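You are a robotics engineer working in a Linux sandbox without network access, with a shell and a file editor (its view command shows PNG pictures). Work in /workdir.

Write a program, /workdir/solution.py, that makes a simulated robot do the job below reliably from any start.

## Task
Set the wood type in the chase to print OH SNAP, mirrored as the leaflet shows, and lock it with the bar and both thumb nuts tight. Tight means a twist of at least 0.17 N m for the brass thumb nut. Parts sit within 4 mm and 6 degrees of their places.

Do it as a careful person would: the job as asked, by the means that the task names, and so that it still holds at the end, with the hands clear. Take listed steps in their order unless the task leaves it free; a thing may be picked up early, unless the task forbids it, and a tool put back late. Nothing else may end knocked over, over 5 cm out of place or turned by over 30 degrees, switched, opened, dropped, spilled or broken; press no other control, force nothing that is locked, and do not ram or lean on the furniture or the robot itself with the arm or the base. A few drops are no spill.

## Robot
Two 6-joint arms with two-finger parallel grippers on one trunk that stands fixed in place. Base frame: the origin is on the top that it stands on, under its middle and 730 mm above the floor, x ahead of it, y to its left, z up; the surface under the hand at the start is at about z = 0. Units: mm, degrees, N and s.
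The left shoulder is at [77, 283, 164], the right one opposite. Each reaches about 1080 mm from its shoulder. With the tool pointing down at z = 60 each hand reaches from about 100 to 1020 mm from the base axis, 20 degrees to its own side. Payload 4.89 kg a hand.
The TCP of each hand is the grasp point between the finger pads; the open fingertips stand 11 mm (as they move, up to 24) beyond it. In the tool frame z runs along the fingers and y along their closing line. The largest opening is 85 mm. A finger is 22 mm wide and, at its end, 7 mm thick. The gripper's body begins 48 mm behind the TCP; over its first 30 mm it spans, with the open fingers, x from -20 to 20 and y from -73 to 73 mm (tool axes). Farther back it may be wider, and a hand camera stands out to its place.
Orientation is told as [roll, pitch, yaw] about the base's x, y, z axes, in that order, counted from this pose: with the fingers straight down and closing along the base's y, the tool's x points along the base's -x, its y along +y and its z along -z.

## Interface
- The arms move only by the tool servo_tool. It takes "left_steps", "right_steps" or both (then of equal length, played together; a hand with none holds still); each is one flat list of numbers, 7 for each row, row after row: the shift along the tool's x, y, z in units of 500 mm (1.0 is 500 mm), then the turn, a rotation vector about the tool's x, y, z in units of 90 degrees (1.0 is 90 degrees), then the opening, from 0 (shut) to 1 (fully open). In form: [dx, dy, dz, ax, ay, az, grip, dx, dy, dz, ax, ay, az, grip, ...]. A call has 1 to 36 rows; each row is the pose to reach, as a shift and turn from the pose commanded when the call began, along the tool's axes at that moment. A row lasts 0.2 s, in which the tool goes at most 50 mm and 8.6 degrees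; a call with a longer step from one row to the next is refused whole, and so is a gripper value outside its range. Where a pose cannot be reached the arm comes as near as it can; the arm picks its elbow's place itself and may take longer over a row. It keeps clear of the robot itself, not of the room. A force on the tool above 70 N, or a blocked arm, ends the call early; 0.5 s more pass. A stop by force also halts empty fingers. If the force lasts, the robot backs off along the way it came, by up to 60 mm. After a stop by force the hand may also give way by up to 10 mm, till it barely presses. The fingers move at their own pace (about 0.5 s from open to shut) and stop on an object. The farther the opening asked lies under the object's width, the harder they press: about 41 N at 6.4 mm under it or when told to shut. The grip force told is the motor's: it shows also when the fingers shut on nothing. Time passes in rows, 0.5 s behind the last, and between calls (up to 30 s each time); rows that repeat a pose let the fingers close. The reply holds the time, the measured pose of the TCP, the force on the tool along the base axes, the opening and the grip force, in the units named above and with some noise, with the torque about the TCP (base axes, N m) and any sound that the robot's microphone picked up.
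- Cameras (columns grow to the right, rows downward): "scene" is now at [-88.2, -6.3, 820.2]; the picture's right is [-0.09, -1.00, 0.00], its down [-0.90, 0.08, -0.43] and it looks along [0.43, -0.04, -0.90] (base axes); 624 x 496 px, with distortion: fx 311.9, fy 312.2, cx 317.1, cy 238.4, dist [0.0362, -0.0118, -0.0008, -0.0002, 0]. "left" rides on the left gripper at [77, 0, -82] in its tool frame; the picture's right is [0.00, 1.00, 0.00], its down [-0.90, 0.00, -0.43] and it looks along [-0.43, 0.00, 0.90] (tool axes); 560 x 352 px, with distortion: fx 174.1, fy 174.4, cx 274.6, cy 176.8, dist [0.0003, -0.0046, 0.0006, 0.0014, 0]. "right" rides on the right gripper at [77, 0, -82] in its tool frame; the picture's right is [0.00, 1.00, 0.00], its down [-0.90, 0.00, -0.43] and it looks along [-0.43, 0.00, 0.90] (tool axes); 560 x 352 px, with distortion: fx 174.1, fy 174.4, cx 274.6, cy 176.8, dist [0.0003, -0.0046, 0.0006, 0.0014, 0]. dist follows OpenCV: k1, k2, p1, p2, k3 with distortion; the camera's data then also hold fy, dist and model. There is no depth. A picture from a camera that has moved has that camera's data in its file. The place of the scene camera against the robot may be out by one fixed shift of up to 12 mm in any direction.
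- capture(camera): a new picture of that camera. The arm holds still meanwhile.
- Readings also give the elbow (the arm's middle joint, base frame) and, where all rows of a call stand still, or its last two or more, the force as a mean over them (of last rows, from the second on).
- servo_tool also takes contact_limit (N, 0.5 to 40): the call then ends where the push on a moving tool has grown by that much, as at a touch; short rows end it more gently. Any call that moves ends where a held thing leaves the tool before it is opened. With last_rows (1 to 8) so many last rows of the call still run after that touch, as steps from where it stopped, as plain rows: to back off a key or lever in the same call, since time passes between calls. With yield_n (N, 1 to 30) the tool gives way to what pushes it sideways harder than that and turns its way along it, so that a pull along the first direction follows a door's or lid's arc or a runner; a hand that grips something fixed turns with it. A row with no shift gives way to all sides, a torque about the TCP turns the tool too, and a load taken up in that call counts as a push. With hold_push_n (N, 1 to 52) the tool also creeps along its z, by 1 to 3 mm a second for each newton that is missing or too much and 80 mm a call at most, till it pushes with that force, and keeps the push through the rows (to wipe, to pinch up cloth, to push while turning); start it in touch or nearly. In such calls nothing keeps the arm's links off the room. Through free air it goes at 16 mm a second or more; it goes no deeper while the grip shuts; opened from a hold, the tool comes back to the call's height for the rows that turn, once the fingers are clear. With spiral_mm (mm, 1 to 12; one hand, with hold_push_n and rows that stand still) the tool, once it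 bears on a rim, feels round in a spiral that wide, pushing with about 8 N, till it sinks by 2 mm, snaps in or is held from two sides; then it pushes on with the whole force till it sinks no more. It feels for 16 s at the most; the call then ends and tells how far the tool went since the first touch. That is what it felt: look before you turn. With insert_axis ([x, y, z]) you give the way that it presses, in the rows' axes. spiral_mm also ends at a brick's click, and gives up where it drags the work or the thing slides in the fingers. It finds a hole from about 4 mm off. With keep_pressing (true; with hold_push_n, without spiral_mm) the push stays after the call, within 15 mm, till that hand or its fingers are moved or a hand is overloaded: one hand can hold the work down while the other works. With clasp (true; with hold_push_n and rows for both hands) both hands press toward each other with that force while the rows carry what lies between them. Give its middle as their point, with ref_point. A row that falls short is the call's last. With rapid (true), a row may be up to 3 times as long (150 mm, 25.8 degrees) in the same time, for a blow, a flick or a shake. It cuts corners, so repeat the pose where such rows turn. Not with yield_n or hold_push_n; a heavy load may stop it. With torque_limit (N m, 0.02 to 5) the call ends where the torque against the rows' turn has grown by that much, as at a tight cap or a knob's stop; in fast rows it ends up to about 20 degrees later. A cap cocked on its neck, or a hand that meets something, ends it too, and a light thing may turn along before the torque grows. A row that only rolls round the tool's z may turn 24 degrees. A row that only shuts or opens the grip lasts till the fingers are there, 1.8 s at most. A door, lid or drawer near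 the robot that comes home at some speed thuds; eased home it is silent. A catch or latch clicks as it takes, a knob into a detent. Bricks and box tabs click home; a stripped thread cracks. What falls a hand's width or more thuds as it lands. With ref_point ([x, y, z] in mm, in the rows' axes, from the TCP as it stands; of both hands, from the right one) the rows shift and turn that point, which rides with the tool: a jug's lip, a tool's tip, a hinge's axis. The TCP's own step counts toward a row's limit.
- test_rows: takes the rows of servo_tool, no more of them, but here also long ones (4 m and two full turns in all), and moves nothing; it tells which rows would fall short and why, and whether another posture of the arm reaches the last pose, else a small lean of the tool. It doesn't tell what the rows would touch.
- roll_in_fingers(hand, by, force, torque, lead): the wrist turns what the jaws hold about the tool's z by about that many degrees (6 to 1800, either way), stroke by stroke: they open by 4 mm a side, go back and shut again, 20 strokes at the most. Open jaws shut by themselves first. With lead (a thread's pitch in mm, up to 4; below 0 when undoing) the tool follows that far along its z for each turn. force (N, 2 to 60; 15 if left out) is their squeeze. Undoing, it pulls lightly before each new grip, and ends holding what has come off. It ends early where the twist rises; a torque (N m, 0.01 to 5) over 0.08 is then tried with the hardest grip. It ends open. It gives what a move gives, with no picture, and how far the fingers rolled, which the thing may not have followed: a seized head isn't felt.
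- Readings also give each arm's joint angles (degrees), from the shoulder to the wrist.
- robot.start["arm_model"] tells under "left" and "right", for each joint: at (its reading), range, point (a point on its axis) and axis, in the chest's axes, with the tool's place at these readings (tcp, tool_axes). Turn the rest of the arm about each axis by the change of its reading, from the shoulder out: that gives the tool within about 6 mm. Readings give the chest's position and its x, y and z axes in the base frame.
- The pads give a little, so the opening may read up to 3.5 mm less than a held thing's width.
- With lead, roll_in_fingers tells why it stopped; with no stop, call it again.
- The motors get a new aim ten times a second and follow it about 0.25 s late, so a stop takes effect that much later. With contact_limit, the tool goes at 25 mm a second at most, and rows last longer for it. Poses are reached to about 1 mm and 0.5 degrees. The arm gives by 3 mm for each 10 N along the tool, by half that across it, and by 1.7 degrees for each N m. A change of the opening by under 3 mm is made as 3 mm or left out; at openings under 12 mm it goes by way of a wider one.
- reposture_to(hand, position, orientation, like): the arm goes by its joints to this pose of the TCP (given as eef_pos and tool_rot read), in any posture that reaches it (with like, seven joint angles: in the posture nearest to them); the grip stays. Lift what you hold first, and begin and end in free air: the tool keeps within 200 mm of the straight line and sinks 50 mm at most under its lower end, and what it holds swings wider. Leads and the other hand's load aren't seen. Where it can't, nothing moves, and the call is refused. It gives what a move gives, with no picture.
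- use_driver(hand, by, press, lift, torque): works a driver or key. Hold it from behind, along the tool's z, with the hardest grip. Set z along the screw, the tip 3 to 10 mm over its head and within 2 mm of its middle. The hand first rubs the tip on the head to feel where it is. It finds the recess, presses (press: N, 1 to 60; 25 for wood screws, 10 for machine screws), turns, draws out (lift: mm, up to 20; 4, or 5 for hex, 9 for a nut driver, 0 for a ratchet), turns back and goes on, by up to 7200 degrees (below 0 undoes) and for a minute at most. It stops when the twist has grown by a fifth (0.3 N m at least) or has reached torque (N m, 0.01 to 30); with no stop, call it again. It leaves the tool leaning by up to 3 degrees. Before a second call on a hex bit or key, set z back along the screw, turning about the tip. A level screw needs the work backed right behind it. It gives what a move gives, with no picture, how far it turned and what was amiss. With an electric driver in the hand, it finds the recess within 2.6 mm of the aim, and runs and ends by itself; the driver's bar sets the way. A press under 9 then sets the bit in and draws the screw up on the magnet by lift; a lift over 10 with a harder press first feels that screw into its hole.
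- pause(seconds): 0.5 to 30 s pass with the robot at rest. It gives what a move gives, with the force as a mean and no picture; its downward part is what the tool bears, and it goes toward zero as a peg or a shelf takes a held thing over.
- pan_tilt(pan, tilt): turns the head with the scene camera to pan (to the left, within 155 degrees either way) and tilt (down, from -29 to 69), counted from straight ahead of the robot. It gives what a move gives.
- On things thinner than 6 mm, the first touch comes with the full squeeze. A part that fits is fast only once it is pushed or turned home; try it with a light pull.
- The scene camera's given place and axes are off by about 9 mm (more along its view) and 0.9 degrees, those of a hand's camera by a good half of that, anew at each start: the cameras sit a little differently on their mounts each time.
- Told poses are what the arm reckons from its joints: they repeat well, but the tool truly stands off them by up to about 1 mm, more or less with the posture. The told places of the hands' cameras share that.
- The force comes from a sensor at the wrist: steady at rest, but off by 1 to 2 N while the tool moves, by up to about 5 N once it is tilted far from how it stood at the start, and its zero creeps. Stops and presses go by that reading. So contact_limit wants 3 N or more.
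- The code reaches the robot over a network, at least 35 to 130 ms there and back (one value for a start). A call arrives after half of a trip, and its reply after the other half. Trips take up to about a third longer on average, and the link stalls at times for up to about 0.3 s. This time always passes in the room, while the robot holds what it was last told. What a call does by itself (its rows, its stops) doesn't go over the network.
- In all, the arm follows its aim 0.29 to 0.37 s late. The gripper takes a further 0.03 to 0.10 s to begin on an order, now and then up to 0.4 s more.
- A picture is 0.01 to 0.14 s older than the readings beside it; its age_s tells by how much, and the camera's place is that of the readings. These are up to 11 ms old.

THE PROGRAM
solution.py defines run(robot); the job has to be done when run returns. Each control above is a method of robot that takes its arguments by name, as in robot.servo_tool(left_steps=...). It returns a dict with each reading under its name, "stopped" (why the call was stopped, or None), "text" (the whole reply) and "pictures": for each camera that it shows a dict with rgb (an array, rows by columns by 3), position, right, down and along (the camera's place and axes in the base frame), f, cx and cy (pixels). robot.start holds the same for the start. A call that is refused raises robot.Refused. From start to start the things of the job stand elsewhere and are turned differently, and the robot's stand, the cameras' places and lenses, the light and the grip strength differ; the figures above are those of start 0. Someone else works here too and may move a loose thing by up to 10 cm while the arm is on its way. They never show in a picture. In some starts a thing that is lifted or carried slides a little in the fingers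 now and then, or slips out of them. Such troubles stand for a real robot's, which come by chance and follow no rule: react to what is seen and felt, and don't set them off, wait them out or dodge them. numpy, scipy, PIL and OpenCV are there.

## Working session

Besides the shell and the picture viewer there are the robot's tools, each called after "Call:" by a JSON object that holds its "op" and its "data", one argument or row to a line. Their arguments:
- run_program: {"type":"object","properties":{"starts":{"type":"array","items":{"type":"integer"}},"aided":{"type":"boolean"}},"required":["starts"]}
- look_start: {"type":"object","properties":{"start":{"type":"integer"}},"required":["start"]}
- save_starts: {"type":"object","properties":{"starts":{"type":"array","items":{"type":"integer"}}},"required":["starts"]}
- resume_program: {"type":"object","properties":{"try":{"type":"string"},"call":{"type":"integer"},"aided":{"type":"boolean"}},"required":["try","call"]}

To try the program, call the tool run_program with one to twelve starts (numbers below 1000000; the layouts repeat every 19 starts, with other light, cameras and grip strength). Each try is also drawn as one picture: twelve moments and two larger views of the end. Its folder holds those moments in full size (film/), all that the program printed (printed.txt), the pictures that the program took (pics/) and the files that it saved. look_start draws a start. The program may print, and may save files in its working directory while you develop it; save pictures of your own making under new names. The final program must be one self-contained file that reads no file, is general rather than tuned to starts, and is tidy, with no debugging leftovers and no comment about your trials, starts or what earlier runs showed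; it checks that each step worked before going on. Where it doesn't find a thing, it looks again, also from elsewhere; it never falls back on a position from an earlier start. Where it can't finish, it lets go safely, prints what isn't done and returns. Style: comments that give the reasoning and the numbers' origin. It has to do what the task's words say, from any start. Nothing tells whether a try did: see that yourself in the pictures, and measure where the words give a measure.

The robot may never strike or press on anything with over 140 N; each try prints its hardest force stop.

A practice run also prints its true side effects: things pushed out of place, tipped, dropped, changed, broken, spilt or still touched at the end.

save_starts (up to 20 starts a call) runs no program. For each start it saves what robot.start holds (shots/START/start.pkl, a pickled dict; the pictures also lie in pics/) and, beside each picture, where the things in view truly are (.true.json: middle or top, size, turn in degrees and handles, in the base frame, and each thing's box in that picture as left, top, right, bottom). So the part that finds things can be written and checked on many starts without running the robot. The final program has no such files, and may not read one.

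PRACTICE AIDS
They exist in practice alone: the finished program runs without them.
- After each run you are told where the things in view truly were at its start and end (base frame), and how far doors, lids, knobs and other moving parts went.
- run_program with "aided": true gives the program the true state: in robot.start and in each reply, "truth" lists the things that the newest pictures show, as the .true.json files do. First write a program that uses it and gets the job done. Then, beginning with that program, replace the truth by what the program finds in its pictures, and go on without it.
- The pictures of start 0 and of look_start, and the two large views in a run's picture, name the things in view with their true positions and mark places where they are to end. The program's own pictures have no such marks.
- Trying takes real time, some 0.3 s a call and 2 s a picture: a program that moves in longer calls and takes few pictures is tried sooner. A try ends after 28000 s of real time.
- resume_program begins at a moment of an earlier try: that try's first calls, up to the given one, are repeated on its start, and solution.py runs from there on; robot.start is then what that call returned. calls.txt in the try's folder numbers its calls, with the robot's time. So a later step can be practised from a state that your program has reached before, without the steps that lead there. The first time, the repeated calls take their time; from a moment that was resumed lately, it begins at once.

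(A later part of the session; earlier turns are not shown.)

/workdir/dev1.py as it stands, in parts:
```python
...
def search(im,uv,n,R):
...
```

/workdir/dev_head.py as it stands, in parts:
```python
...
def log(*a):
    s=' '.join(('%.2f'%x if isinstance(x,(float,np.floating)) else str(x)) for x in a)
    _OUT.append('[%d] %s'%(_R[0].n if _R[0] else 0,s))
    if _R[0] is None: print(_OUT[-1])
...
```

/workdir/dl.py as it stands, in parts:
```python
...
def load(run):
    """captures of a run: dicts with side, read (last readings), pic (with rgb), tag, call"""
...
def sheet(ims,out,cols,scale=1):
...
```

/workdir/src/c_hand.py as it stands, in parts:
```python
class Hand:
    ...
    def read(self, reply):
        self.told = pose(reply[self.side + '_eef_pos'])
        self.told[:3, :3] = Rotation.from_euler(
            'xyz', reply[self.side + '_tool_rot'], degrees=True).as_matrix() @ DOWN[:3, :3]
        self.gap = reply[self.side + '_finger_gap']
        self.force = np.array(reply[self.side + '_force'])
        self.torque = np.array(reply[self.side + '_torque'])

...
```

```bash
cd /workdir; sed -n '/step S /,$p' runs/009_start19/dbg.txt | grep -v ' stop ' | cut -c1-900
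```

```text
[210] == step S cpu 65
[215] hover left S [475. -33.  22.] tilt 0 sure 1 score 154 lead 0 share 0.90 match 0.83 | S d [-0.2  0.3  0.6] tilt 0
[218] gripped 33.90 34.00 [ 0.2 -0.1  2.3]
[219] lifted 33.90 [-0.6 -0.1  1.1] [ 0.03 -0.13  0.  ]
[224] in hand S share 0.84 shift [ 0.24  0.11 -0.67] turn [ 0.02 -0.81 -0.01] told-aim [-0.16 -0.07 -0.04]
[224] chase 0.86 [-0.88  0.46  0.15] 0.07 grip [-2.24  0.12 24.11]
[226] down S (0, 0) met False height 1.15 low 1.20 [ 0.2 -0.9  0.9] off [-0.14 -0.06  1.  ]
[228] home 1.00 [-0.3 -0.5  1.6]
[228] == seated S cpu 65
[232] CHECK S 0.82 142.16 [-0.06 -0.14  0.17] [-0.05 -0.06 -0.13] 0.93
[232] == step N cpu 65
[237] hover left N [204. 240.  23.] tilt 1 sure 1 score 154 lead 0 share 0.84 match 0.88 | N d [0.1 0.1 0. ] tilt 0
[240] gripped 33.90 34.00 [ 0.1 -0.6  3.6]
[241] lifted 33.90 [ 0.4 -0.7  0.7] [ 0.09  0.05 -0.01]
[245] in hand N share 0.83 shift [-0.23  0.08 -0.03] turn [ 0.02 -0.77 -0.02] told-aim [-0.02 -0.03 -0.17]
[245] chase 0.78 [0.3  0.18 0.14] 0.01 grip [-1.76  0.09 24.88]
[247] down N (0, 0) met False height 1.09 low 1.20 [-0.3 -0.8  2. ] off [-0.37  0.4   0.77]
[249] home 0.48 [-1.4 -0.6  1.4]
[249] == seated N cpu 65
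[253] CHECK N 0.79 111.51 [-0.36 -0.25  0.07] [ 0.1  -0.07  0.5 ] 0.91
[253] == step A cpu 65
[257] hover left A [366. 334.  21.] tilt 0 sure 1 score 162 lead 0 share 0.84 match 0.94 | A d [-0.4 -0.4  1.7] tilt 0
[260] gripped 33.90 34.00 [-0.1 -1.1  2. ]
[261] lifted 33.90 [ 0.2 -0.1  1. ] [-0.03 -0.01 -0.01]
[264] in hand A share 0.75 shift [-0.3   0.13 -1.06] turn [ 0.02 -1.7  -0.  ] told-aim [ 0.46 -0.23 -0.58]
[264] chase 0.84 [0.19 0.19 0.12] -0.12 grip [-2.35  0.14 24.3 ]
[266] down A (0, 0) met False height 1.18 low 1.20 [-0.2  0.3  0.9] off [0.07 0.39 1.14]
[268] home -1.20 [-4.1  0.7  4.7]
[268] == seated A cpu 65
[272] CHECK A 0.91 109.83 [ 0.37 -0.44  0.09] [ 0.04 -0.1   0.2 ] 0.95
[272] == step P cpu 65
[277] hover right P [ 193. -121.   23.] tilt 2 sure 1 score 133 lead 0 share 0.76 match 0.83 | P d [ 0.1  0.4 -0.2] tilt 0
[280] gripped 33.90 34.00 [-0.5 -0.2  0.6]
[281] lifted 33.90 [-0.6  0.1 -1.2] [-0.03 -0.08  0.01]
[285] in hand P share 0.59 shift [-0.08 -0.05  0.04] turn [-0.   -1.51  0.  ] told-aim [-0.26  0.03  0.72]
[285] chase 0.89 [ 0.14 -0.67 -0.21] -0.25 grip [-2.3  -0.06 25.36]
[287] down P (0, 0) met False height 1.32 low 1.20 [-0.3  0.2 -0.4] off [-0.62  0.42  1.68]
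[289] home 0.98 [-0.3  0.1  0.2]
[289] == seated P cpu 66
[293] CHECK P 0.96 117.10 [-0.67  0.39  0.53] [0.08 0.06 0.39] 0.93
[293] == step ! cpu 66
[297] inspect 2 ! [441. 161.  22.] tilt 0 sure 1 score 126 lead 17 share 0.81 match 0.78 | ! d [-0.3 -0.   0.7] tilt 0
[303] hover left ! [441. 161.  22.] tilt 0 sure 1 score 133 lead 0 share 0.94 match 0.91 | ! d [-0.3  0.   0.7] tilt 0
[306] gripped 33.90 34.00 [-0.3 -0.9  2.1]
[307] lifted 33.90 [ 0.1 -0.7  0.2] [ 0.09 -0.01 -0.03]
[310] in hand ! share 0.90 shift [ 0.14  0.11 -0.66] turn [ 0.01 -0.39 -0.01] told-aim [0.24 0.17 0.24]
[310] chase 0.83 [-0.02  1.12  0.17] 0.46 grip [-5.69  0.11 24.31]
[312] down ! (0, 0) met False height 1.09 low 1.20 [ 0.7 -1.   1.2] off [-0.22  0.37  0.74]
[314] home -1.20 [-3.9 -0.3  6.2]
[314] == seated ! cpu 67
[318] CHECK ! 0.86 71.51 [ 0.33 -0.58  0.15] [ 0.05 -0.06  0.  ] 0.95
[318] == step bar cpu 67
[325] inspect 2 bar [186.  15.  15.] tilt 11 sure 1 score 284 lead 183 share 0.87 match 1.00 | bar d [-0.1 -0.7  1.2] tilt 12
[330] hover left bar [187.  14.  15.] tilt 11 sure 1 score 287 lead 0 share 0.81 match 1.00 | bar d [-0.6 -0.4  1.2] tilt 12
[333] gripped 21.90 22.00 [0.1 0.  2.6]
[334] lifted 21.90 [ 1.1 -0.2 -0.6] [ 0.01  0.18 -0.02]
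[338] in hand bar share 0.94 shift [-0.12  0.3  -0.65] turn [ 0.01 -0.76 -0.02] told-aim [-0.05 -0.26 -0.16]
[338] chase 0.85 [-0.15 -0.83 -0.09] -0.06 grip [-0.67 -0.3  23.45]
[340] down bar (0, 0) met False height 18.53 low 18.50 [-0.4 -0.7  0.4] off [-0.22  0.26 18.61]
[340] == seated bar cpu 69
[344] CHECK bar 0.94 181.59 [-0.21  0.25  0.04] [0.01 0.08 0.41] 
[344] == step nut cpu 69
[349] hover right nut [ 337. -225.   17.] tilt 1 sure 1 score 71 lead 0 share 0.83 match 1.00 | nut d [ 0.3  0.2 -0.9] tilt 0
[352] gripped 22.50 24.00 [-0.3  0.   0. ]
[353] lifted 22.50 [-0.6  0.3 -1.1] [-0.06 -0.08  0.  ]
[356] in hand nut share 0.89 shift [ 0.09 -0.01  0.17] turn [ 0.   -0.49 -0.  ] told-aim [ 0.33 -0.04 -0.27]
[356] chase 0.71 [ 0.04 -0.85  0.  ] 0.09 grip [-0.17 -0.01 22.  ]
[358] down nut (0, 0) met False height 5.67 low 5.30 [-0.8  0.1  2.4] off [-0.03  0.28  6.76]
[358] == seated nut cpu 69
[359] roll clock: 721.9
left_eef_pos: [437.5, 561.9, 378.9]
left_tool_rot: [-0.1, 0.0, 39.7]
left_force: [0.4, -0.5, 1.5]
left_mean force: [0.53, -0.33, 1.52]
left_torque: [0.06, 0.02, -0.01]
left_finger_gap: 70.5
left_grip_force: 0.0
left_joint angles: [-40.1, -14.8, 0.0, 98.1, 83.2, 89.9, -0.4]
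left_elbow: [-18.9, 344.9, 575.0]
right_eef_pos: [321.8, -116.0, 63.7]
right_tool_rot: [-0.1, -0.3, -119.0]
right_force: [-0.3, 0.2, -0.6]
right_mean force: [-0.21, -0.01, -0.97]
right_torque: [-0.05, -0.04, 0.0]
right_finger_gap: 34.5
right_grip_force: 0.0
right_joint angles: [29.8, 1.1, 0.0, 135.1, 135.8, 90.0, 148.8]
right_elbow: [63.1, -410.0, 589.0]
chest position: [-0.1, -0.0, 164.1]
chest axes: [[1.0, 0.0, 0.0], [0.0, 1.0, 0.0], [0.0, 0.0, 1.0]]
head pan, tilt: [-3.5, 62.3]
fingers rolled: 1110.0
strokes: 7 {'fingers rolled': 1110.0}
[360] roll clock: 782.7
left_eef_pos: [437.5, 561.9, 378.9]
left_tool_rot: [-0.1, 0.0, 39.7]
left_force: [0.3, -0.2, 1.8]
left_mean force: [0.59, -0.22, 1.77]
left_torque: [0.03, 0.01, -0.01]
left_finger_gap: 70.5
left_grip_force: 0.0
left_joint angles: [-40.1, -14.8, 0.0, 98.1, 83.2, 89.9, -0.4]
left_elbow: [-18.9, 344.9, 575.0]
right_eef_pos: [321.2, -116.2, 60.8]
right_tool_rot: [-1.0, -0.2, -119.0]
right_force: [-0.5, 0.1, -0.3]
right_mean force: [-0.38, -0.15, -0.4]
right_torque: [-0.05, -0.06, 0.0]
right_finger_gap: 34.5
right_grip_force: 0.0
right_joint angles: [29.3, 1.4, 0.0, 135.2, 135.9, 89.3, 148.2]
right_elbow: [66.1, -409.1, 588.8]
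chest position: [-0.1, -0.0, 164.1]
chest axes: [[1.0, 0.0, 0.0], [0.0, 1.0, 0.0], [0.0, 0.0, 1.0]]
head pan, tilt: [-3.5, 62.3]
fingers rolled: 900.0
strokes: 6 {'fingers rolled': 900.0}
[361] roll clock: 808.3
left_eef_pos: [437.5, 561.9, 378.9]
left_tool_rot: [-0.1, 0.0, 39.7]
left_force: [0.6, -0.5, 2.1]
left_mean force: [0.63, -0.41, 1.79]
left_torque: [0.06, 0.06, -0.01]
left_finger_gap: 70.5
left_grip_force: 0.1
left_joint angles: [-40.1, -14.8, 0.0, 98.1, 83.2, 89.9, -0.4]
left_elbow: [-18.9, 344.9, 575.0]
right_eef_pos: [321.3, -116.2, 60.0]
right_tool_rot: [-0.7, 0.7, -54.7]
right_force: [-0.3, -0.1, -0.7]
right_mean force: [-0.38, -0.13, -0.57]
right_torque: [-0.02, -0.03, 0.0]
right_finger_gap: 34.5
right_grip_force: 0.1
right_joint angles: [29.3, 1.5, 0.0, 135.3, 136.0, 89.4, 84.0]
right_elbow: [65.9, -408.0, 589.0]
chest position: [-0.1, -0.0, 164.1]
chest axes: [[1.0, 0.0, 0.0], [0.0, 1.0, 0.0], [0.0, 0.0, 1.0]]
head pan, tilt: [-3.5, 62.3]
fingers rolled: 138.0
strokes: 3
stopped: the twist at the wrist rose to the torque asked for {'fingers rolled': 138.0}
[365] CHECK nut 0.68 42.74 [-0.07 -0.38  0.15] [ 0.03 -0.11 -0.  ] 
[365] == step nut cpu 69
[365] aside nut right [0. 0. 0.] lean 13.22
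[370] hover right nut [ 308. -435.    4.] tilt 1 sure 1 score 65 lead 0 share 0.64 match 1.00 | nut d [-0.1  1.   0.5] tilt 0
[373] gripped 23.10 24.00 [-0.5  0.2 -0.2]
[374] lifted 23.10 [ 0.1  0.  -1.2] [-0.04  0.04 -0.02]
[375] in hand nut share 0.83 shift [ 0.45 -0.07 -0.28] turn [-0.   -1.58 -0.  ] told-aim [0.32 0.45 0.17]
[389] inspect 2 nut [ 254. -329.   16.] tilt 0 sure 1 score 68 lead 56 share 0.77 match 1.00 | nut d [-0.1  0.1  0.2] tilt 0
[397] hover left nut [ 254. -329.   16.] tilt 0 sure 1 score 72 lead 0 share 0.86 match 1.00 | nut d [-0.   0.1  0.2] tilt 0
[400] gripped 23.70 24.00 [ 0.1 -0.7  2.3]
[401] lifted 23.70 [ 1.  -0.6  0.5] [ 0.08  0.14 -0.01]
[405] in hand nut share 0.90 shift [-0.48  0.13 -0.39] turn [ 0.   -0.02  0.  ] told-aim [-0.25 -0.07 -0.31]
[405] chase 0.96 [ 1.14  0.66 -0.04] -0.14 grip [ 0.32  0.14 21.28]
[407] down nut (0, 0) met True height 5.82 low 5.30 [ 0.7 -0.3 -1.7] off [-0.05  0.07  5.82]
[407] == seated nut cpu 72
[408] roll clock: 949.7
left_eef_pos: [321.0, 55.0, 64.6]
left_tool_rot: [0.4, -0.2, 170.5]
left_force: [0.3, -0.2, 1.5]
left_mean force: [0.42, 0.35, 1.17]
left_torque: [0.04, 0.03, -0.02]
left_finger_gap: 35.1
left_grip_force: 0.1
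left_joint angles: [36.8, 7.1, 0.0, 128.3, 135.4, 89.5, -152.8]
left_elbow: [97.9, 383.0, 585.9]
right_eef_pos: [457.7, -354.1, 380.0]
right_tool_rot: [-0.2, 0.0, -10.0]
right_force: [-0.5, 0.0, -0.5]
right_mean force: [-0.57, -0.02, -0.56]
right_torque: [-0.03, -0.05, 0.0]
right_finger_gap: 33.9
right_grip_force: 0.0
right_joint angles: [-9.9, -14.8, 0.0, 97.9, 83.1, 90.2, 0.1]
right_elbow: [-46.1, -393.9, 575.0]
chest position: [-0.1, -0.0, 164.1]
chest axes: [[1.0, 0.0, 0.0], [0.0, 1.0, 0.0], [0.0, 0.0, 1.0]]
head pan, tilt: [-3.5, 62.3]
fingers rolled: 1180.0
strokes: 7 {'fingers rolled': 1180.0}
[409] roll clock: 1009.8
left_eef_pos: [320.6, 55.0, 60.9]
left_tool_rot: [-0.3, -0.5, 171.2]
left_force: [1.2, -0.1, 1.0]
left_mean force: [1.36, -0.16, 1.1]
left_torque: [0.04, 0.16, -0.01]
left_finger_gap: 34.5
left_grip_force: 0.1
left_joint angles: [37.1, 7.7, 0.0, 128.1, 135.3, 90.0, -151.7]
left_elbow: [100.9, 380.0, 585.0]
right_eef_pos: [457.7, -354.1, 380.0]
right_tool_rot: [-0.2, 0.0, -10.0]
right_force: [-0.4, -0.1, -0.5]
right_mean force: [-0.45, 0.03, -0.54]
right_torque: [0.01, -0.04, 0.01]
right_finger_gap: 33.9
right_grip_force: 0.0
right_joint angles: [-9.9, -14.8, 0.0, 97.9, 83.1, 90.2, 0.1]
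right_elbow: [-46.1, -393.9, 575.0]
chest position: [-0.1, -0.0, 164.1]
chest axes: [[1.0, 0.0, 0.0], [0.0, 1.0, 0.0], [0.0, 0.0, 1.0]]
head pan, tilt: [-3.5, 62.3]
fingers rolled: 900.0
strokes: 6 {'fingers rolled': 900.0}
[410] roll clock: 1053.2
left_eef_pos: [320.3, 55.0, 59.0]
left_tool_rot: [-0.4, 0.5, -28.9]
left_force: [0.9, -0.7, 0.8]
left_mean force: [0.89, -0.59, 0.73]
left_torque: [0.11, 0.12, -0.01]
left_finger_gap: 34.5
left_grip_force: 0.0
left_joint angles: [36.9, 7.8, 0.0, 128.4, 135.9, 89.5, 8.0]
left_elbow: [102.0, 380.0, 584.8]
right_eef_pos: [457.7, -354.1, 380.0]
right_tool_rot: [-0.2, 0.0, -10.0]
right_force: [-0.6, -0.1, -0.3]
right_mean force: [-0.48, -0.09, -0.49]
right_torque: [0.0, -0.06, 0.01]
right_finger_gap: 33.9
right_grip_force: 0.1
right_joint angles: [-9.9, -14.8, 0.0, 97.9, 83.1, 90.2, 0.1]
right_elbow: [-46.1, -393.9, 575.0]
chest position: [-0.1, -0.0, 164.1]
chest axes: [[1.0, 0.0, 0.0], [0.0, 1.0, 0.0], [0.0, 0.0, 1.0]]
head pan, tilt: [-3.5, 62.3]
fingers rolled: 361.0
strokes: 5
stopped: the twist at the wrist rose to the torque asked for {'fingers rolled': 361.0}
[414] CHECK nut 0.75 45.83 [-0.3  -0.89  0.35] [ 0.14 -0.08 -0.  ] 
```

View /workdir/runs/009_start19/film.png

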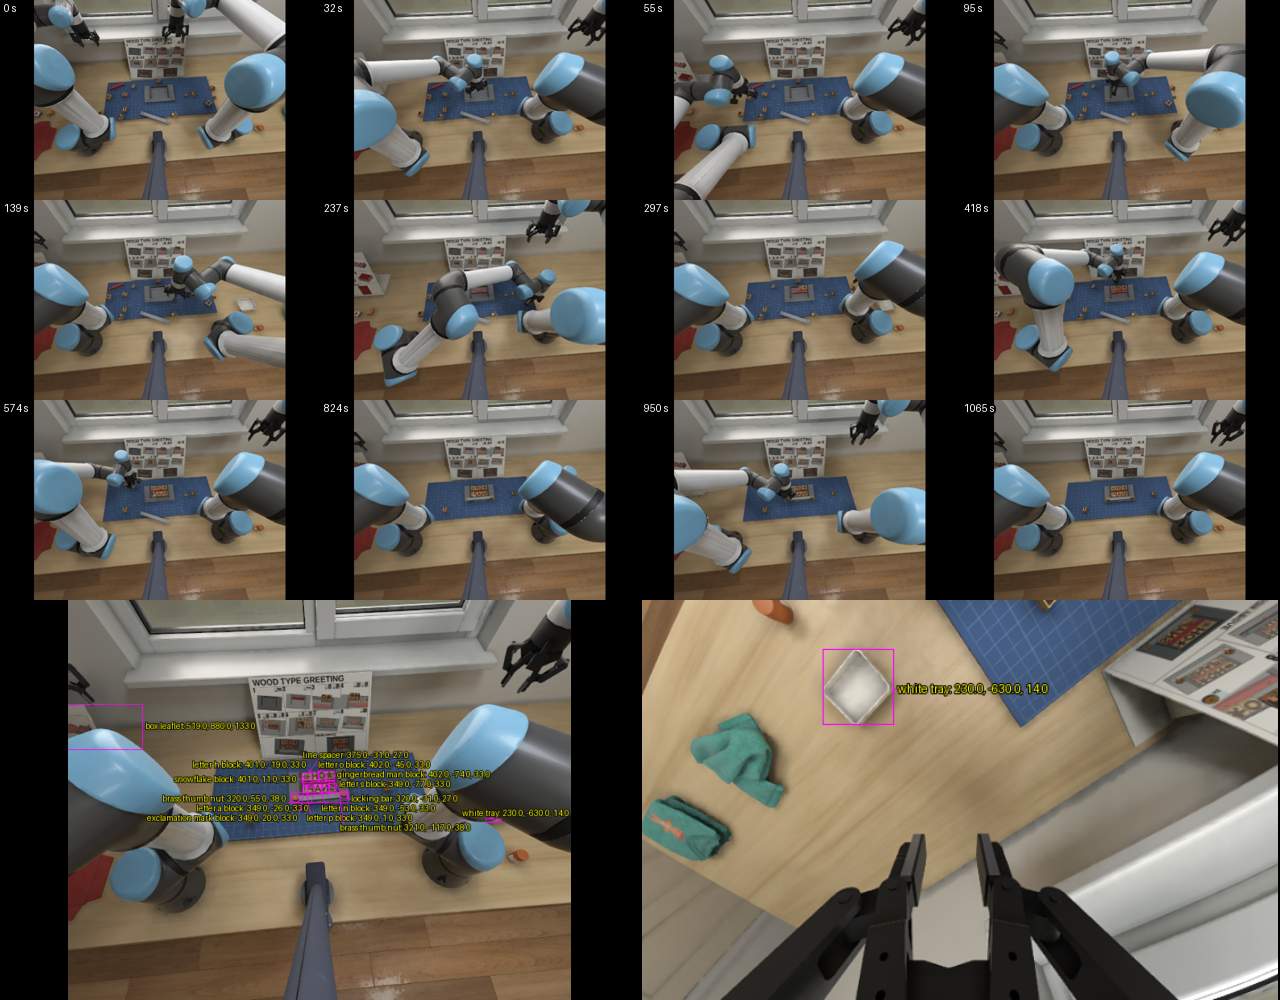

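```bash
cd /workdir && cat > lg.py <<'E'
import sys,re
# lg.py run [from-regex] [to-regex] : condensed log
L=[l for l in open('/workdir/runs/%s/dbg.txt'%sys.argv[1]).read().split('\n') if l.startswith('[') or l.startswith('stopped') or l.startswith('fingers rolled') or 'Trouble' in l or 'Error' in l]
a=next((k for k,l in enumerate(L) if re.search(sys.argv[2],l)),0) if len(sys.argv)>2 else 0
b=next((k for k,l in enumerate(L) if k>a and re.search(sys.argv[3],l)),len(L)) if len(sys.argv)>3 else len(L)
for l in L[a:b]:
    l=re.sub(r'stopped in row (\d+) \(\w+ hand\): the force on the tool changed by as much as was asked.*got','touch row \\1',l)
    print(re.sub(r' +',' ',l)[:230])
E
python lg.py 009_start9 'step A' 'step !'; echo; python lg.py 009_start12 'step spacer' 'step ging'; python lg.py 009_start12 'step nut' | head -30; ls runs/009_start19/pics | tail -5
```

```text
[233] == step A cpu 58
[237] hover left A [313. 244. 22.] tilt 1 sure 1 score 139 lead 0 share 0.79 match 0.96 | A d [-0.1 -0.3 0.6] tilt 0
[240] gripped 34.00 34.00 [ 0. -0.9 0.2]
[241] stop left stopped in row 5 (left hand): the held thing left the tool; the commanded pose is now the measured one [0.5 0.12 0.28] [ 0. 0.2 -0.4]
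[260] no way left [260.28 -20.07 171.38]
[260] no way left [275.28 -20.04 179.38]
[260] no way left [290.28 -20.01 187.38]
[260] no way left [305.28 -19.98 195.38]
[260] no way left [320.28 -19.96 203.38]
[260] no way left [335.28 -19.93 211.38]
[287] board [ 346. -130. 11.] [ 0. 0. -90.]
[287] survey bar [ 231. -170. 16.] tilt 6 sure 0 score 345 lead 141 share 0.69 match 1.00 | bar d [0.3 0.4 0.6] tilt 0
[287] survey A [313. 247. 23.] tilt 0 sure 1 score 118 lead 48 share 0.84 match 0.93 | A d [-0. 0.6 0.4] tilt 0
[287] survey T [260. 115. 24.] tilt 0 sure 1 score 127 lead 35 share 0.77 match 0.90 | T d [-0.4 0.5 -0.7] tilt 0
[287] survey E [ 345. -380. 24.] tilt 0 sure 1 score 130 lead 25 share 0.77 match 0.87 | E d [-0.3 -0.2 -1.3] tilt 0
[287] survey P [ 164. -369. 13.] tilt 0 sure 1 score 103 lead 48 share 0.68 match 0.93 | P d [-0.9 1.5 -0.9] tilt 0
[287] survey ! [488. -4. 24.] tilt 1 sure 1 score 86 lead 9 share 0.66 match 0.88 | ! d [-0.1 -0.1 -1.2] tilt 0
[287] survey nut [ 378. -501. 17.] tilt 2 sure 1 score 68 lead 32 share 0.76 match 1.00 | nut d [-0.9 -0.2 -0.9] tilt 0
[287] survey nut [ 397. -279. 18.] tilt 1 sure 1 score 69 lead 54 share 0.65 match 1.00 | nut d [-0.6 -0.4 -2.1] tilt 0
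[292] hover left A [313. 248. 23.] tilt 0 sure 1 score 136 lead 0 share 0.88 match 0.95 | A d [-0.3 0.4 0.4] tilt 0
[295] gripped 34.00 34.00 [0.3 0.1 0.8]
[296] lifted 34.00 [ 0.1 0.4 -0.4] [-0.03 0.03 -0.03]
[300] in hand A share 0.81 shift [-0.05 0.13 -0.33] turn [ 0. -0.73 0.01] told-aim [ 0.31 0.5 -0.27]
[300] chase 0.84 [0.2 0.09 0.04] -0.07 grip [-1.96 0.13 24.75]
[302] down A (0, 0) met False height 1.14 low 1.20 [-0.3 -0.2 0.1] off [0.18 0.38 0.96]
[304] stop left touch row 3 [-0.15 0.12 -1.66] [-0.7 0.1 0.6]
[304] home 0.46 [-0.7 0.1 0.6]
[304] == seated A cpu 87
[308] CHECK A 0.89 122.75 [-0.18 0.15 -0.07] [ 0.02 -0.19 -0.28] 0.95
[308] == step P cpu 87
[308] aside P right [0. 0. 0.] lean 29.92
[314] hover right P [ 165. -367. 13.] tilt 0 sure 1 score 18 lead 0 share 0.50 match 0.00 | P d [-2.4 -0.8 -0.8] tilt 0
[315] no way left [ 184.59 -344.59 72.78]
[315] no way left [ 195.81 -364.01 72.78]
[318] no way left [ 184.59 -344.59 72.78]
[318] no way left [ 195.81 -364.01 72.78]
[318] no way left [ 194.27 -376.39 140.4 ]
[318] no way left [ 173.1 -339.73 140.4 ]
[318] no way left [ 221.39 -385.89 136.37]
[318] no way left [ 212.45 -346.54 75.04]
[339] no way left [260.51 -20.14 171.42]
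[339] no way left [275.51 -20.13 179.41]
[339] no way left [290.51 -20.11 187.41]
[339] no way left [305.51 -20.1 195.41]
[339] no way left [320.51 -20.09 203.41]
[339] no way left [335.51 -20.08 211.41]
[366] board [ 346. -130. 11.] [ 0. 0. -90.]
[366] survey bar [ 231. -170. 17.] tilt 5 sure 0 score 362 lead 135 share 0.73 match 1.00 | bar d [ 0.1 0.2 -0.3] tilt 0
[366] survey T [260. 115. 23.] tilt 0 sure 1 score 127 lead 39 share 0.87 match 0.93 | T d [-0.3 -0.1 0. ] tilt 0
[366] survey P [ 164. -369. 12.] tilt 0 sure 1 score 100 lead 47 share 0.68 match 0.93 | P d [-0.5 1.1 -0.5] tilt 0
[366] survey E [ 345. -380. 24.] tilt 0 sure 1 score 132 lead 28 share 0.73 match 0.88 | E d [-0.4 -0.3 -1.3] tilt 0
[366] survey ! [488. -4. 24.] tilt 2 sure 1 score 89 lead 10 share 0.72 match 0.87 | ! d [ 0.1 -0.3 -0.7] tilt 0
[366] survey nut [ 378. -501. 17.] tilt 2 sure 1 score 67 lead 30 share 0.71 match 1.00 | nut d [-1. -0.3 -0.7] tilt 0
[366] survey nut [ 396. -279. 19.] tilt 1 sure 1 score 67 lead 50 share 0.65 match 1.00 | nut d [-0.3 -0.4 -2.7] tilt 0
[366] aside P right [0. 0. 0.] lean 30.30
[371] hover right P [ 164. -367. 12.] tilt 0 sure 1 score 14 lead 0 share 0.67 match 0.00 | P d [-0.6 -0.5 -0.4] tilt 0
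[372] no way left [ 184.23 -344.19 72.39]
[372] no way left [ 195.44 -363.62 72.39]
[375] no way left [ 195.44 -363.62 72.39]
[375] no way left [ 212.08 -346.14 74.65]
[380] inspect 2 P [ 164. -369. 11.] tilt 1 sure 1 score 103 lead 56 share 0.71 match 0.92 | P d [-0.6 0.6 0.5] tilt 0
[380] aside P right [0. 0. 0.] lean 28.74
[386] hover right P [ 165. -368. 11.] tilt 1 sure 1 score 17 lead 0 share 0.75 match 0.00 | P d [-2. -0.1 0.6] tilt 0
[387] no way left [ 184.31 -343.66 71.36]
[387] no way left [ 195.52 -363.09 71.36]
[390] no way left [ 184.31 -343.66 71.36]
[390] no way left [ 195.52 -363.09 71.36]
[390] no way left [ 193.99 -375.47 138.97]
[390] no way left [ 172.82 -338.8 138.97]
[390] no way left [ 221.1 -384.96 134.95]
[397] inspect 2 P [ 163. -368. 12.] tilt 1 sure 1 score 107 lead 54 share 0.73 match 0.95 | P d [-0.2 0.2 -0.2] tilt 0
[397] aside P right [0. 0. 0.] lean 29.61
[406] hover right P [ 163. -368. 12.] tilt 1 sure 1 score 15 lead 0 share 0.70 match 0.00 | P d [-0.5 -0.3 -0.2] tilt 0
[407] no way left [ 183.92 -343.26 72.05]
[407] no way left [ 195.14 -362.68 72.05]
[410] no way left [ 183.92 -343.26 72.05]
[410] no way left [ 195.14 -362.68 72.05]
[410] no way left [ 193.6 -375.06 139.67]
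[410] no way left [ 172.43 -338.4 139.67]
[410] no way left [ 220.71 -384.56 135.64]
[418] inspect 2 P [ 163. -368. 12.] tilt 1 sure 1 score 107 lead 59 share 0.67 match 0.95 | P d [-0.3 0.3 -0.2] tilt 0
[418] aside P right [0. 0. 0.] lean 30.65
[428] hover right P [ 163. -368. 12.] tilt 1 sure 1 score 18 lead 0 share 0.71 match 0.00 | P d [-0.1 -0.1 -0.3] tilt 0
[430] no way left [ 183.96 -343.38 72.12]
[433] no way left [ 183.96 -343.38 72.12]
[433] no way left [ 195.17 -362.8 72.12]
[433] no way left [ 193.63 -375.18 139.73]
[433] no way left [ 172.47 -338.52 139.73]
[433] no way left [ 220.75 -384.68 135.71]
[440] inspect 2 P [ 163. -369. 12.] tilt 1 sure 1 score 106 lead 58 share 0.73 match 0.94 | P d [0.2 0.6 0.2] tilt 0
[440] aside P right [0. 0. 0.] lean 30.96
[450] hover right P [ 162. -369. 12.] tilt 1 sure 1 score 18 lead 0 share 0.68 match 0.00 | P d [0.7 0.8 0.2] tilt 0
[451] no way left [ 183.51 -343.67 71.68]
[454] no way left [ 183.51 -343.67 71.68]
[454] no way left [ 194.73 -363.09 71.68]
[454] no way left [ 193.19 -375.48 139.3 ]
[454] no way left [ 172.02 -338.81 139.3 ]
[454] no way left [ 220.31 -384.97 135.28]
[454] no way left [ 211.37 -345.62 73.94]
[475] no way left [260.51 -20.14 171.42]
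[475] no way left [275.51 -20.13 179.41]
[475] no way left [290.51 -20.11 187.41]
[475] no way left [305.51 -20.1 195.41]
[475] no way left [320.51 -20.09 203.41]
[475] no way left [335.51 -20.08 211.41]
[502] board [ 346. -130. 11.] [ 0. 0. -90.]
[502] survey bar [ 231. -170. 17.] tilt 8 sure 0 score 363 lead 132 share 0.73 match 1.00 | bar d [ 0.4 0.3 -0.4] tilt 0
[502] survey T [260. 115. 23.] tilt 0 sure 1 score 128 lead 39 share 0.86 match 0.93 | T d [-0.4 0. -0.4] tilt 0
[502] survey E [ 345. -380. 24.] tilt 0 sure 1 score 128 lead 22 share 0.75 match 0.89 | E d [-0.1 -0.2 -1.2] tilt 0
[502] survey P [ 164. -369. 13.] tilt 0 sure 1 score 100 lead 45 share 0.65 match 0.93 | P d [-0.8 1.2 -0.8] tilt 0
[502] survey nut [ 378. -501. 17.] tilt 2 sure 1 score 69 lead 32 share 0.71 match 1.00 | nut d [-1. -0.4 -0.6] tilt 0
[502] survey nut [ 397. -279. 18.] tilt 2 sure 1 score 71 lead 53 share 0.69 match 1.00 | nut d [-0.5 -0.2 -2. ] tilt 0
[502] survey ! [488. -4. 24.] tilt 1 sure 1 score 89 lead 12 share 0.68 match 0.88 | ! d [-0.1 -0.2 -1. ] tilt 0
[502] aside P right [0. 0. 0.] lean 30.54
[507] hover right P [ 165. -367. 13.] tilt 0 sure 1 score 17 lead 0 share 0.67 match 0.00 | P d [-2.2 -0.5 -0.7] tilt 0
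[508] no way left [ 184.49 -344.3 72.67]
[508] no way left [ 195.7 -363.72 72.67]
[511] no way left [ 184.49 -344.3 72.67]
[511] no way left [ 195.7 -363.72 72.67]
[511] no way left [ 194.16 -376.11 140.28]
[511] no way left [ 172.99 -339.44 140.28]
[511] no way left [ 221.28 -385.6 136.26]
[511] no way left [ 212.34 -346.25 74.93]
[532] no way left [260.51 -20.14 171.42]
[532] no way left [275.51 -20.13 179.41]
[532] no way left [290.51 -20.11 187.41]
[532] no way left [305.51 -20.1 195.41]
[532] no way left [320.51 -20.09 203.41]
[532] no way left [335.51 -20.08 211.41]
[559] board [ 346. -130. 11.] [ 0. 0. -90.]
[559] survey bar [ 231. -170. 17.] tilt 8 sure 0 score 364 lead 133 share 0.79 match 1.00 | bar d [ 0.4 0.2 -0.3] tilt 0
[559] survey T [260. 115. 23.] tilt 0 sure 1 score 126 lead 36 share 0.84 match 0.93 | T d [-0.3 -0. -0.3] tilt 0
[559] survey E [ 346. -380. 24.] tilt 0 sure 1 score 130 lead 25 share 0.68 match 0.88 | E d [-0.5 -0.3 -0.9] tilt 0
[559] survey P [ 164. -369. 13.] tilt 0 sure 1 score 100 lead 45 share 0.67 match 0.93 | P d [-0.7 1.2 -0.7] tilt 0
[559] survey nut [ 378. -501. 17.] tilt 1 sure 1 score 67 lead 30 share 0.67 match 1.00 | nut d [-1.1 -0.3 -0.5] tilt 0
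[559] survey ! [487. -3. 24.] tilt 1 sure 1 score 87 lead 9 share 0.68 match 0.88 | ! d [ 0.6 -1. -1.2] tilt 0
[559] survey nut [ 396. -278. 19.] tilt 1 sure 1 score 69 lead 54 share 0.66 match 1.00 | nut d [-0.2 -0.5 -2.6] tilt 0
[559] aside P right [0. 0. 0.] lean 29.70
[564] hover right P [ 165. -368. 13.] tilt 0 sure 1 score 20 lead 0 share 0.68 match 0.00 | P d [-2.2 0.1 -0.6] tilt 0
[567] gripped 24.00 24.00 [-0.7 -0.4 0.1]
[568] lifted 24.00 [-0.9 -1.1 -0.3] [ 0.11 -0.1 -0.09]
[569] in hand P share 1.00 shift [-1.05 0.02 -0.05] turn [0. 0.1 0. ] told-aim [-0.56 0.37 -0.08]
[574] stop right touch row 12 [-1.02 0.21 -2.06] [-0.2 -0.1 2.7]
[581] inspect 2 P [ 437. -431. 22.] tilt 0 sure 1 score 139 lead 51 share 0.88 match 0.87 | P d [-0.7 -0.2 0.7] tilt 0
[586] hover right P [ 436. -431. 22.] tilt 0 sure 1 score 99 lead 0 share 0.87 match 0.75 | P d [-0.4 -0.4 0.7] tilt 0
[589] gripped 34.00 34.00 [-0.8 0.6 1.3]
[590] lifted 34.00 [-0.3 0.3 0. ] [-0.05 -0.05 -0.03]
[594] in hand P share 0.71 shift [0.78 0.1 0.39] turn [ 0.01 -1.88 0. ] told-aim [-0.5 -0.27 -0.35]
[594] chase 0.81 [0.03 0.57 0.02] 0.45 grip [ 0.21 -0.11 25.08]
[596] down P (0, 0) met False height 1.40 low 1.20 [-1.8 0.3 4. ] off [-0.24 0.48 2.02]
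[598] stop right touch row 4 [ 1.03 -0.68 -3.29] [-0.9 0.8 1.4]
[598] home 2.12 [-0.9 0.8 1.4]
[598] == seated P cpu 367
[602] CHECK P 0.85 119.34 [-0.48 -0.08 0.72] [ 0.09 -0.23 0.37] 0.96

[82] == step spacer cpu 74
[88] inspect 2 space [433. 313. 18.] tilt 0 sure 1 score 193 lead 120 share 0.60 match 1.00 | space d [-0.2 0.1 -0.7] tilt 0
[93] hover left space [433. 313. 18.] tilt 0 sure 1 score 168 lead 0 share 0.90 match 1.00 | space d [-0.1 0.2 -0.8] tilt 0
[96] gripped 18.10 18.00 [-0.7 0.1 0. ]
[97] stop left stopped in row 5 (left hand): the held thing left the tool; the commanded pose is now the measured one [0.22 0.09 0.27] [-0.1 0.2 -1.1]
[117] no way left [260.04 79.59 171.27]
[143] board [345.39 -30.62 11. ] [ 0. 0. -89.84]
[143] survey space [433. 313. 16.] tilt 0 sure 0 score 189 lead 103 share 0.66 match 1.00 | space d [-0.7 -1.2 0.7] tilt 0
[143] survey bar [ 266. -176. 18.] tilt 0 sure 0 score 315 lead 250 share 0.62 match 1.00 | bar d [-0.8 0.7 -0.7] tilt 0
[143] survey snowf [166. 305. 13.] tilt 0 sure 1 score 44 lead 17 share 0.55 match 0.89 | snowf d [ 0.4 0.4 -1. ] tilt 0
[143] survey ginge [ 202. -181. 23.] tilt 0 sure 1 score 131 lead 54 share 0.60 match 0.95 | ginge d [-0.3 1.1 0.3] tilt 0
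[143] survey A [309. 301. 23.] tilt 2 sure 1 score 149 lead 41 share 0.72 match 0.88 | A d [0.5 1. 0.4] tilt 0
[143] survey H [ 411. -417. 24.] tilt 1 sure 1 score 98 lead 19 share 0.62 match 0.93 | H d [-0.7 -0.4 -0.6] tilt 0
[143] survey N [192. 67. 22.] tilt 1 sure 1 score 130 lead 10 share 0.66 match 0.93 | N d [0.5 0.4 0.6] tilt 0
[143] survey P [ 253. -393. 24.] tilt 0 sure 1 score 121 lead 36 share 0.58 match 0.84 | P d [-0.3 0.5 -0.9] tilt 0
[143] survey O [484. 228. 23.] tilt 1 sure 1 score 100 lead 54 share 0.60 match 0.89 | O d [-0.4 -0.4 0.2] tilt 0
[143] survey E [ 345. -280. 25.] tilt 1 sure 1 score 104 lead 14 share 0.65 match 0.84 | E d [-0.3 -0.1 -1.7] tilt 0
[143] survey T [260. 215. 24.] tilt 0 sure 1 score 126 lead 34 share 0.57 match 0.92 | T d [ 0.3 0.2 -1.4] tilt 0
[143] survey S [482. -59. 23.] tilt 0 sure 1 score 106 lead 45 share 0.60 match 0.78 | S d [-0.8 0.1 -0.3] tilt 0
[143] survey nut [ 484. -192. 17.] tilt 2 sure 1 score 66 lead 29 share 0.62 match 1.00 | nut d [-0.8 -0.5 -1.4] tilt 0
[143] survey nut [ 414. -278. 18.] tilt 3 sure 1 score 54 lead 39 share 0.56 match 1.00 | nut d [-0.5 -0.3 -1.9] tilt 0
[143] survey ! [385. 147. 22.] tilt 1 sure 0 score 89 lead 7 share 0.66 match 0.77 | ! d [-0.6 -0.4 0.6] tilt 0
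[143] survey ! [ 514. -140. 12.] tilt 44 sure 0 score 22 lead 0 share 0.37 match 0.49 | WRONG nut d [-30.6 -53. 4.3] tilt 0
[149] inspect 2 space [432. 313. 18.] tilt 0 sure 1 score 212 lead 133 share 0.66 match 1.00 | space d [-0. -0.6 -0.7] tilt 0
[154] hover left space [432. 312. 18.] tilt 0 sure 1 score 162 lead 0 share 0.91 match 1.00 | space d [ 0.2 -0.3 -0.8] tilt 0
[157] gripped 18.10 18.00 [-0.2 0.4 0. ]
[158] lifted 18.10 [-0.4 -0.1 -1.9] [ 0.02 -0.07 0. ]
[161] in hand spacer share 0.82 shift [ 0.13 0.01 -0.13] turn [ 0. -0.44 -0.05] told-aim [ 0.13 -0.15 -0.45]
[161] chase 0.73 [-0.08 -0.86 0. ] -0.03 grip [-0.57 0.01 20.69]
[163] stop left touch row 14 [ 0.58 -0.5 -1.42] [-0.6 0.6 0.4]
[163] down spacer (0, 0) met True height 0.42 low -1 [-0.6 0.6 0.4] off [0.54 0.56 0.42]
[163] == seated spacer cpu 161
[167] CHECK spacer 0.84 174.74 [0.52 0.38 0.34] [ 0. -0.22 0.25] 
[466] == step nut cpu 245
[469] no way right [ 480.93 -193.46 80.24]
[471] no way right [ 480.93 -193.46 80.24]
[473] no way right [ 480.93 -193.46 80.24]
[475] no way right [ 480.93 -193.46 80.24]
[477] no way right [ 480.93 -193.46 80.24]
[479] no way right [ 480.93 -193.46 80.24]
[479] aside nut right [0. 0. 0.] lean 2.97
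[481] no way right [ 480.98 -193.44 79.24]
[481] aside nut right [0. 0. 0.] lean 2.97
[483] no way right [ 480.98 -193.44 79.24]
[483] aside nut right [0. 0. 0.] lean 2.97
[485] no way right [ 480.98 -193.44 79.24]
[485] aside nut right [0. 0. 0.] lean 2.97
[487] no way right [ 480.98 -193.44 79.24]
[487] aside nut right [0. 0. 0.] lean 2.97
[489] no way right [ 480.98 -193.44 79.24]
[489] aside nut right [0. 0. 0.] lean 2.97
[491] no way right [ 480.98 -193.44 79.24]
[491] aside nut right [0. 0. 0.] lean 2.97
[493] no way right [ 480.98 -193.44 79.24]
[493] aside nut right [0. 0. 0.] lean 2.97
[495] no way right [ 480.98 -193.44 79.24]
[497] no way right [ 411.29 -279.57 80.11]
[499] no way right [ 411.29 -279.57 80.11]
[501] no way right [ 411.29 -279.57 80.11]
[503] no way right [ 411.29 -279.57 80.11]
[505] no way right [ 411.29 -279.57 80.11]
[507] no way right [ 411.29 -279.57 80.11]
[507] aside nut right [0. 0. 0.] lean 3.33
445_left.png
454_left.json
454_left.png
465_left.json
465_left.png
```

```bash
cd /workdir && python - <<'E'
from dl import *
ims=[]
for r in ('009_start19','009_start9','009_start11'):
    C,_=load(r)
    ims+= [C[-1]['pic']['rgb']]
    L=open(f'runs/{r}/dbg.txt').read()
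    import re
    n=int(re.search(r'\[(\d+)\] CHECK bar',L).group(1))
    ims+=[[c for c in C if c['call']==n][0]['pic']['rgb']]
sheet([i[20:300,90:470] for i in ims],'v/a.png',2,1.7)
E
```

```text
(no output)
```

View /workdir/v/a.png

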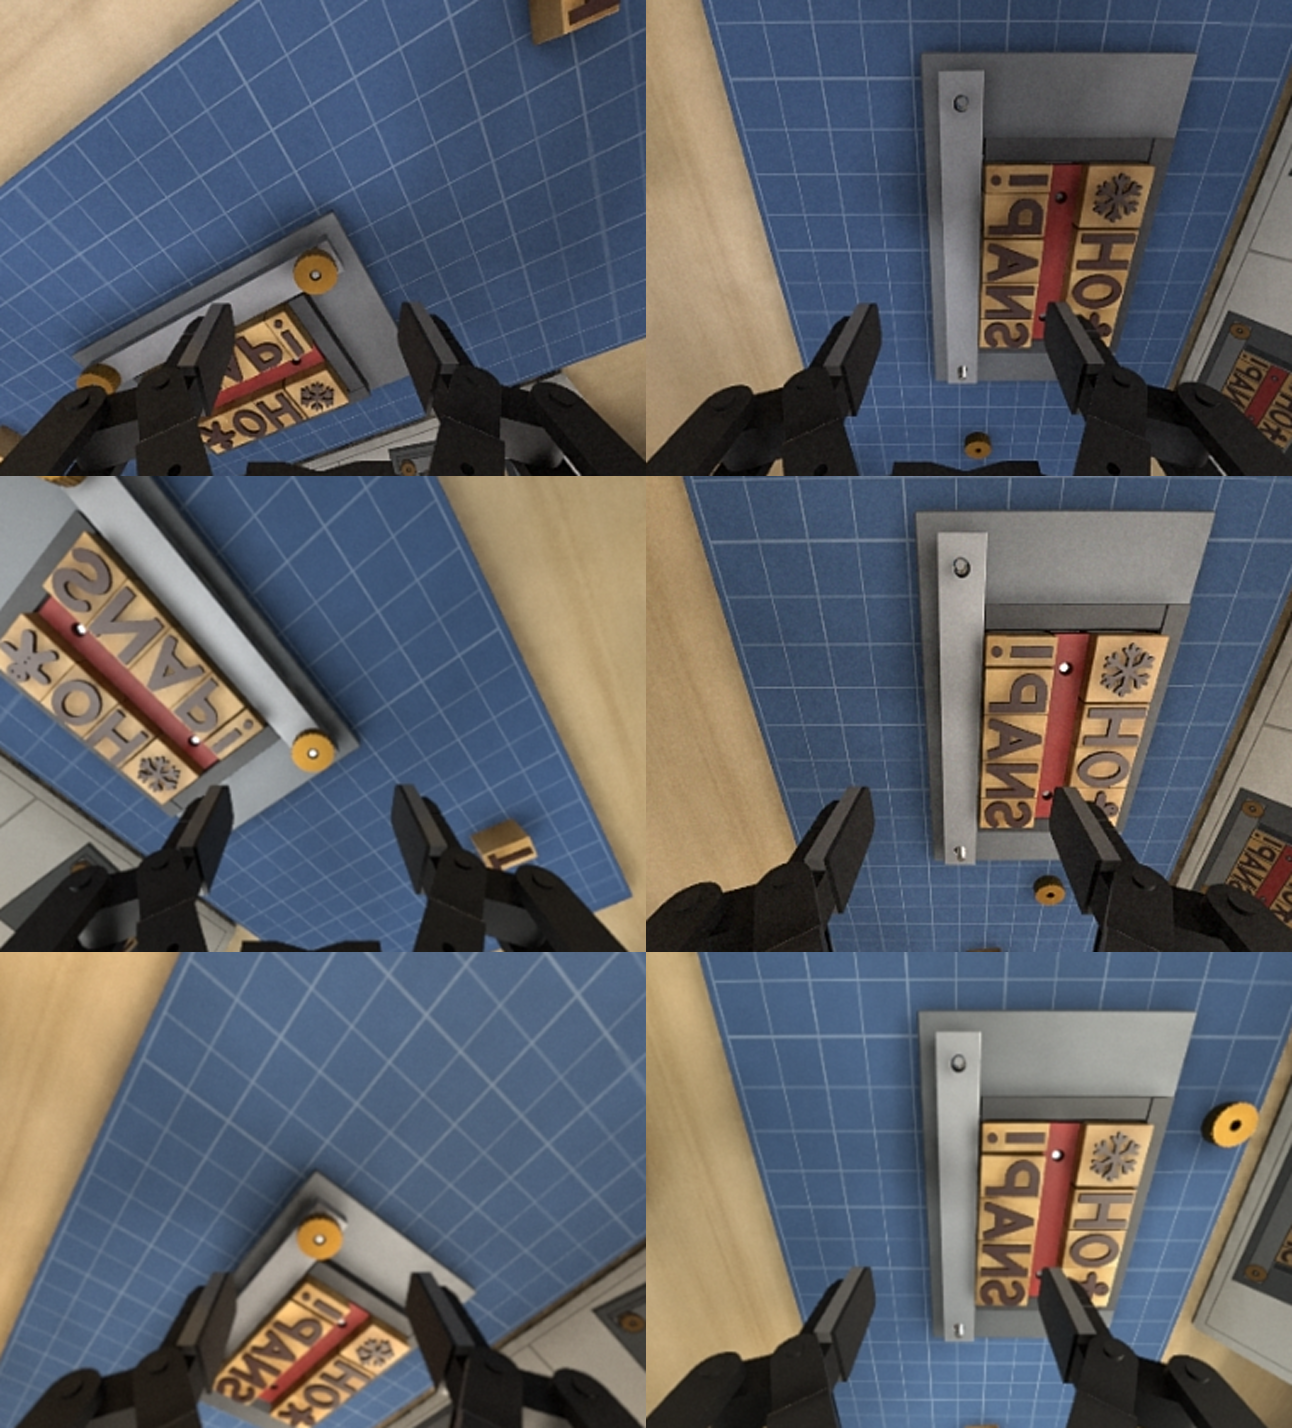

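```bash
cd /workdir && python lg.py 009_start12 'step bar' 'step nut'; grep -n 'stop' runs/009_start12/dbg.txt | grep -v 'force on the tool changed' | cut -c1-300; python - <<'E'
import pickle
L=pickle.load(open('runs/009_start12/log.pkl','rb'))
for k in range(464,472):
    r=L[k][2]
    print(k,L[k][0],list(L[k][1]),r.get('text','')[:200] if L[k][0]=='test_rows' else [r.get(x) for x in ('left_eef_pos','left_tool_rot','right_eef_pos','right_tool_rot','right_joint angles','stopped')])
E
```

```text
[430] == step bar cpu 222
[434] inspect 2 bar [ 265. -175. 18.] tilt 0 sure 1 score 293 lead 177 share 0.86 match 1.00 | bar d [ 0.2 -0.1 -0.8] tilt 0
[437] no way right [ 264.55 -174.86 84.01]
[439] no way right [ 264.55 -174.86 84.01]
[441] no way right [ 264.55 -174.86 84.01]
[443] no way right [ 264.55 -174.86 84.01]
[453] hover left bar [ 265. -175. 18.] tilt 0 sure 1 score 321 lead 0 share 0.91 match 1.00 | bar d [-0.1 -0. -0.8] tilt 0
[456] gripped 22.10 22.00 [-0.7 0.5 -0.3]
[457] lifted 22.10 [-0.4 0.2 -2.6] [-0.03 -0.05 -0.01]
[460] in hand bar share 0.83 shift [0.22 0.37 0.18] turn [ 0.02 -0.18 -0.15] told-aim [-0.02 0.19 0.24]
[460] chase 0.84 [-0.62 -0.45 0. ] -0.10 grip [ 0.53 -0.37 24.24]
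[462] down bar (0, 0) met False height 17.61 low 17.71 [-1. -0.2 -1.6] off [ 0.07 -0.51 17.34]
[462] == seated bar cpu 245
[466] CHECK bar 0.94 89.24 [-0.01 0.49 -0.22] [-0.02 0.39 0.06] 
24:[97] stop left stopped in row 5 (left hand): the held thing left the tool; the commanded pose is now the measured one [0.22 0.09 0.27] [-0.1  0.2 -1.1]
90:[242] stop right stopped in row 22 (right hand): the held thing left the tool; the commanded pose is now the measured one [22.35  5.63 -1.66] [ 0.2  0.2 -0.7]
464 servo_tool ['left_steps'] [[320.7, -30.8, 111.3], [-0.1, 0.1, -89.9], [-227.1, -706.0, 380.6], [0.0, -0.1, -154.7], [-154.4, -14.6, 0.0, 97.7, 83.2, 90.0, 0.4], None]
465 servo_tool ['left_steps'] [[320.8, -30.8, 111.2], [-0.1, 0.1, -89.9], [-227.1, -706.0, 380.6], [0.0, -0.1, -154.7], [-154.4, -14.6, 0.0, 97.7, 83.2, 90.0, 0.4], None]
466 capture ['camera'] [None, None, None, None, None, None]
467 servo_tool ['left_steps'] [[434.6, 562.0, 380.9], [-0.1, -0.4, 40.0], [-227.0, -705.9, 380.6], [0.0, -0.1, -154.7], [-154.4, -14.6, 0.0, 97.7, 83.2, 90.0, 0.4], None]
468 servo_tool ['left_steps'] [[191.9, 799.4, 380.9], [0.1, 0.0, 89.9], [-227.0, -706.0, 380.6], [0.0, -0.1, -154.7], [-154.4, -14.6, 0.0, 97.7, 83.2, 90.0, 0.4], None]
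469 servo_tool ['left_steps'] [[456.8, 353.8, 380.9], [0.0, 0.0, 10.0], [-227.2, -706.0, 380.6], [0.0, -0.1, -154.7], [-154.4, -14.6, 0.0, 97.7, 83.2, 90.0, 0.4], None]
470 servo_tool ['left_steps'] [[436.0, 561.7, 380.2], [-0.1, -0.1, 40.0], [-227.0, -706.0, 380.6], [0.0, -0.1, -154.7], [-154.4, -14.6, 0.0, 97.7, 83.2, 90.0, 0.4], None]
471 servo_tool ['left_steps'] [[192.8, 799.8, 379.7], [-0.1, 0.2, 89.9], [-227.0, -706.0, 380.6], [0.0, -0.1, -154.7], [-154.4, -14.6, 0.0, 97.7, 83.2, 90.0, 0.4], None]
```

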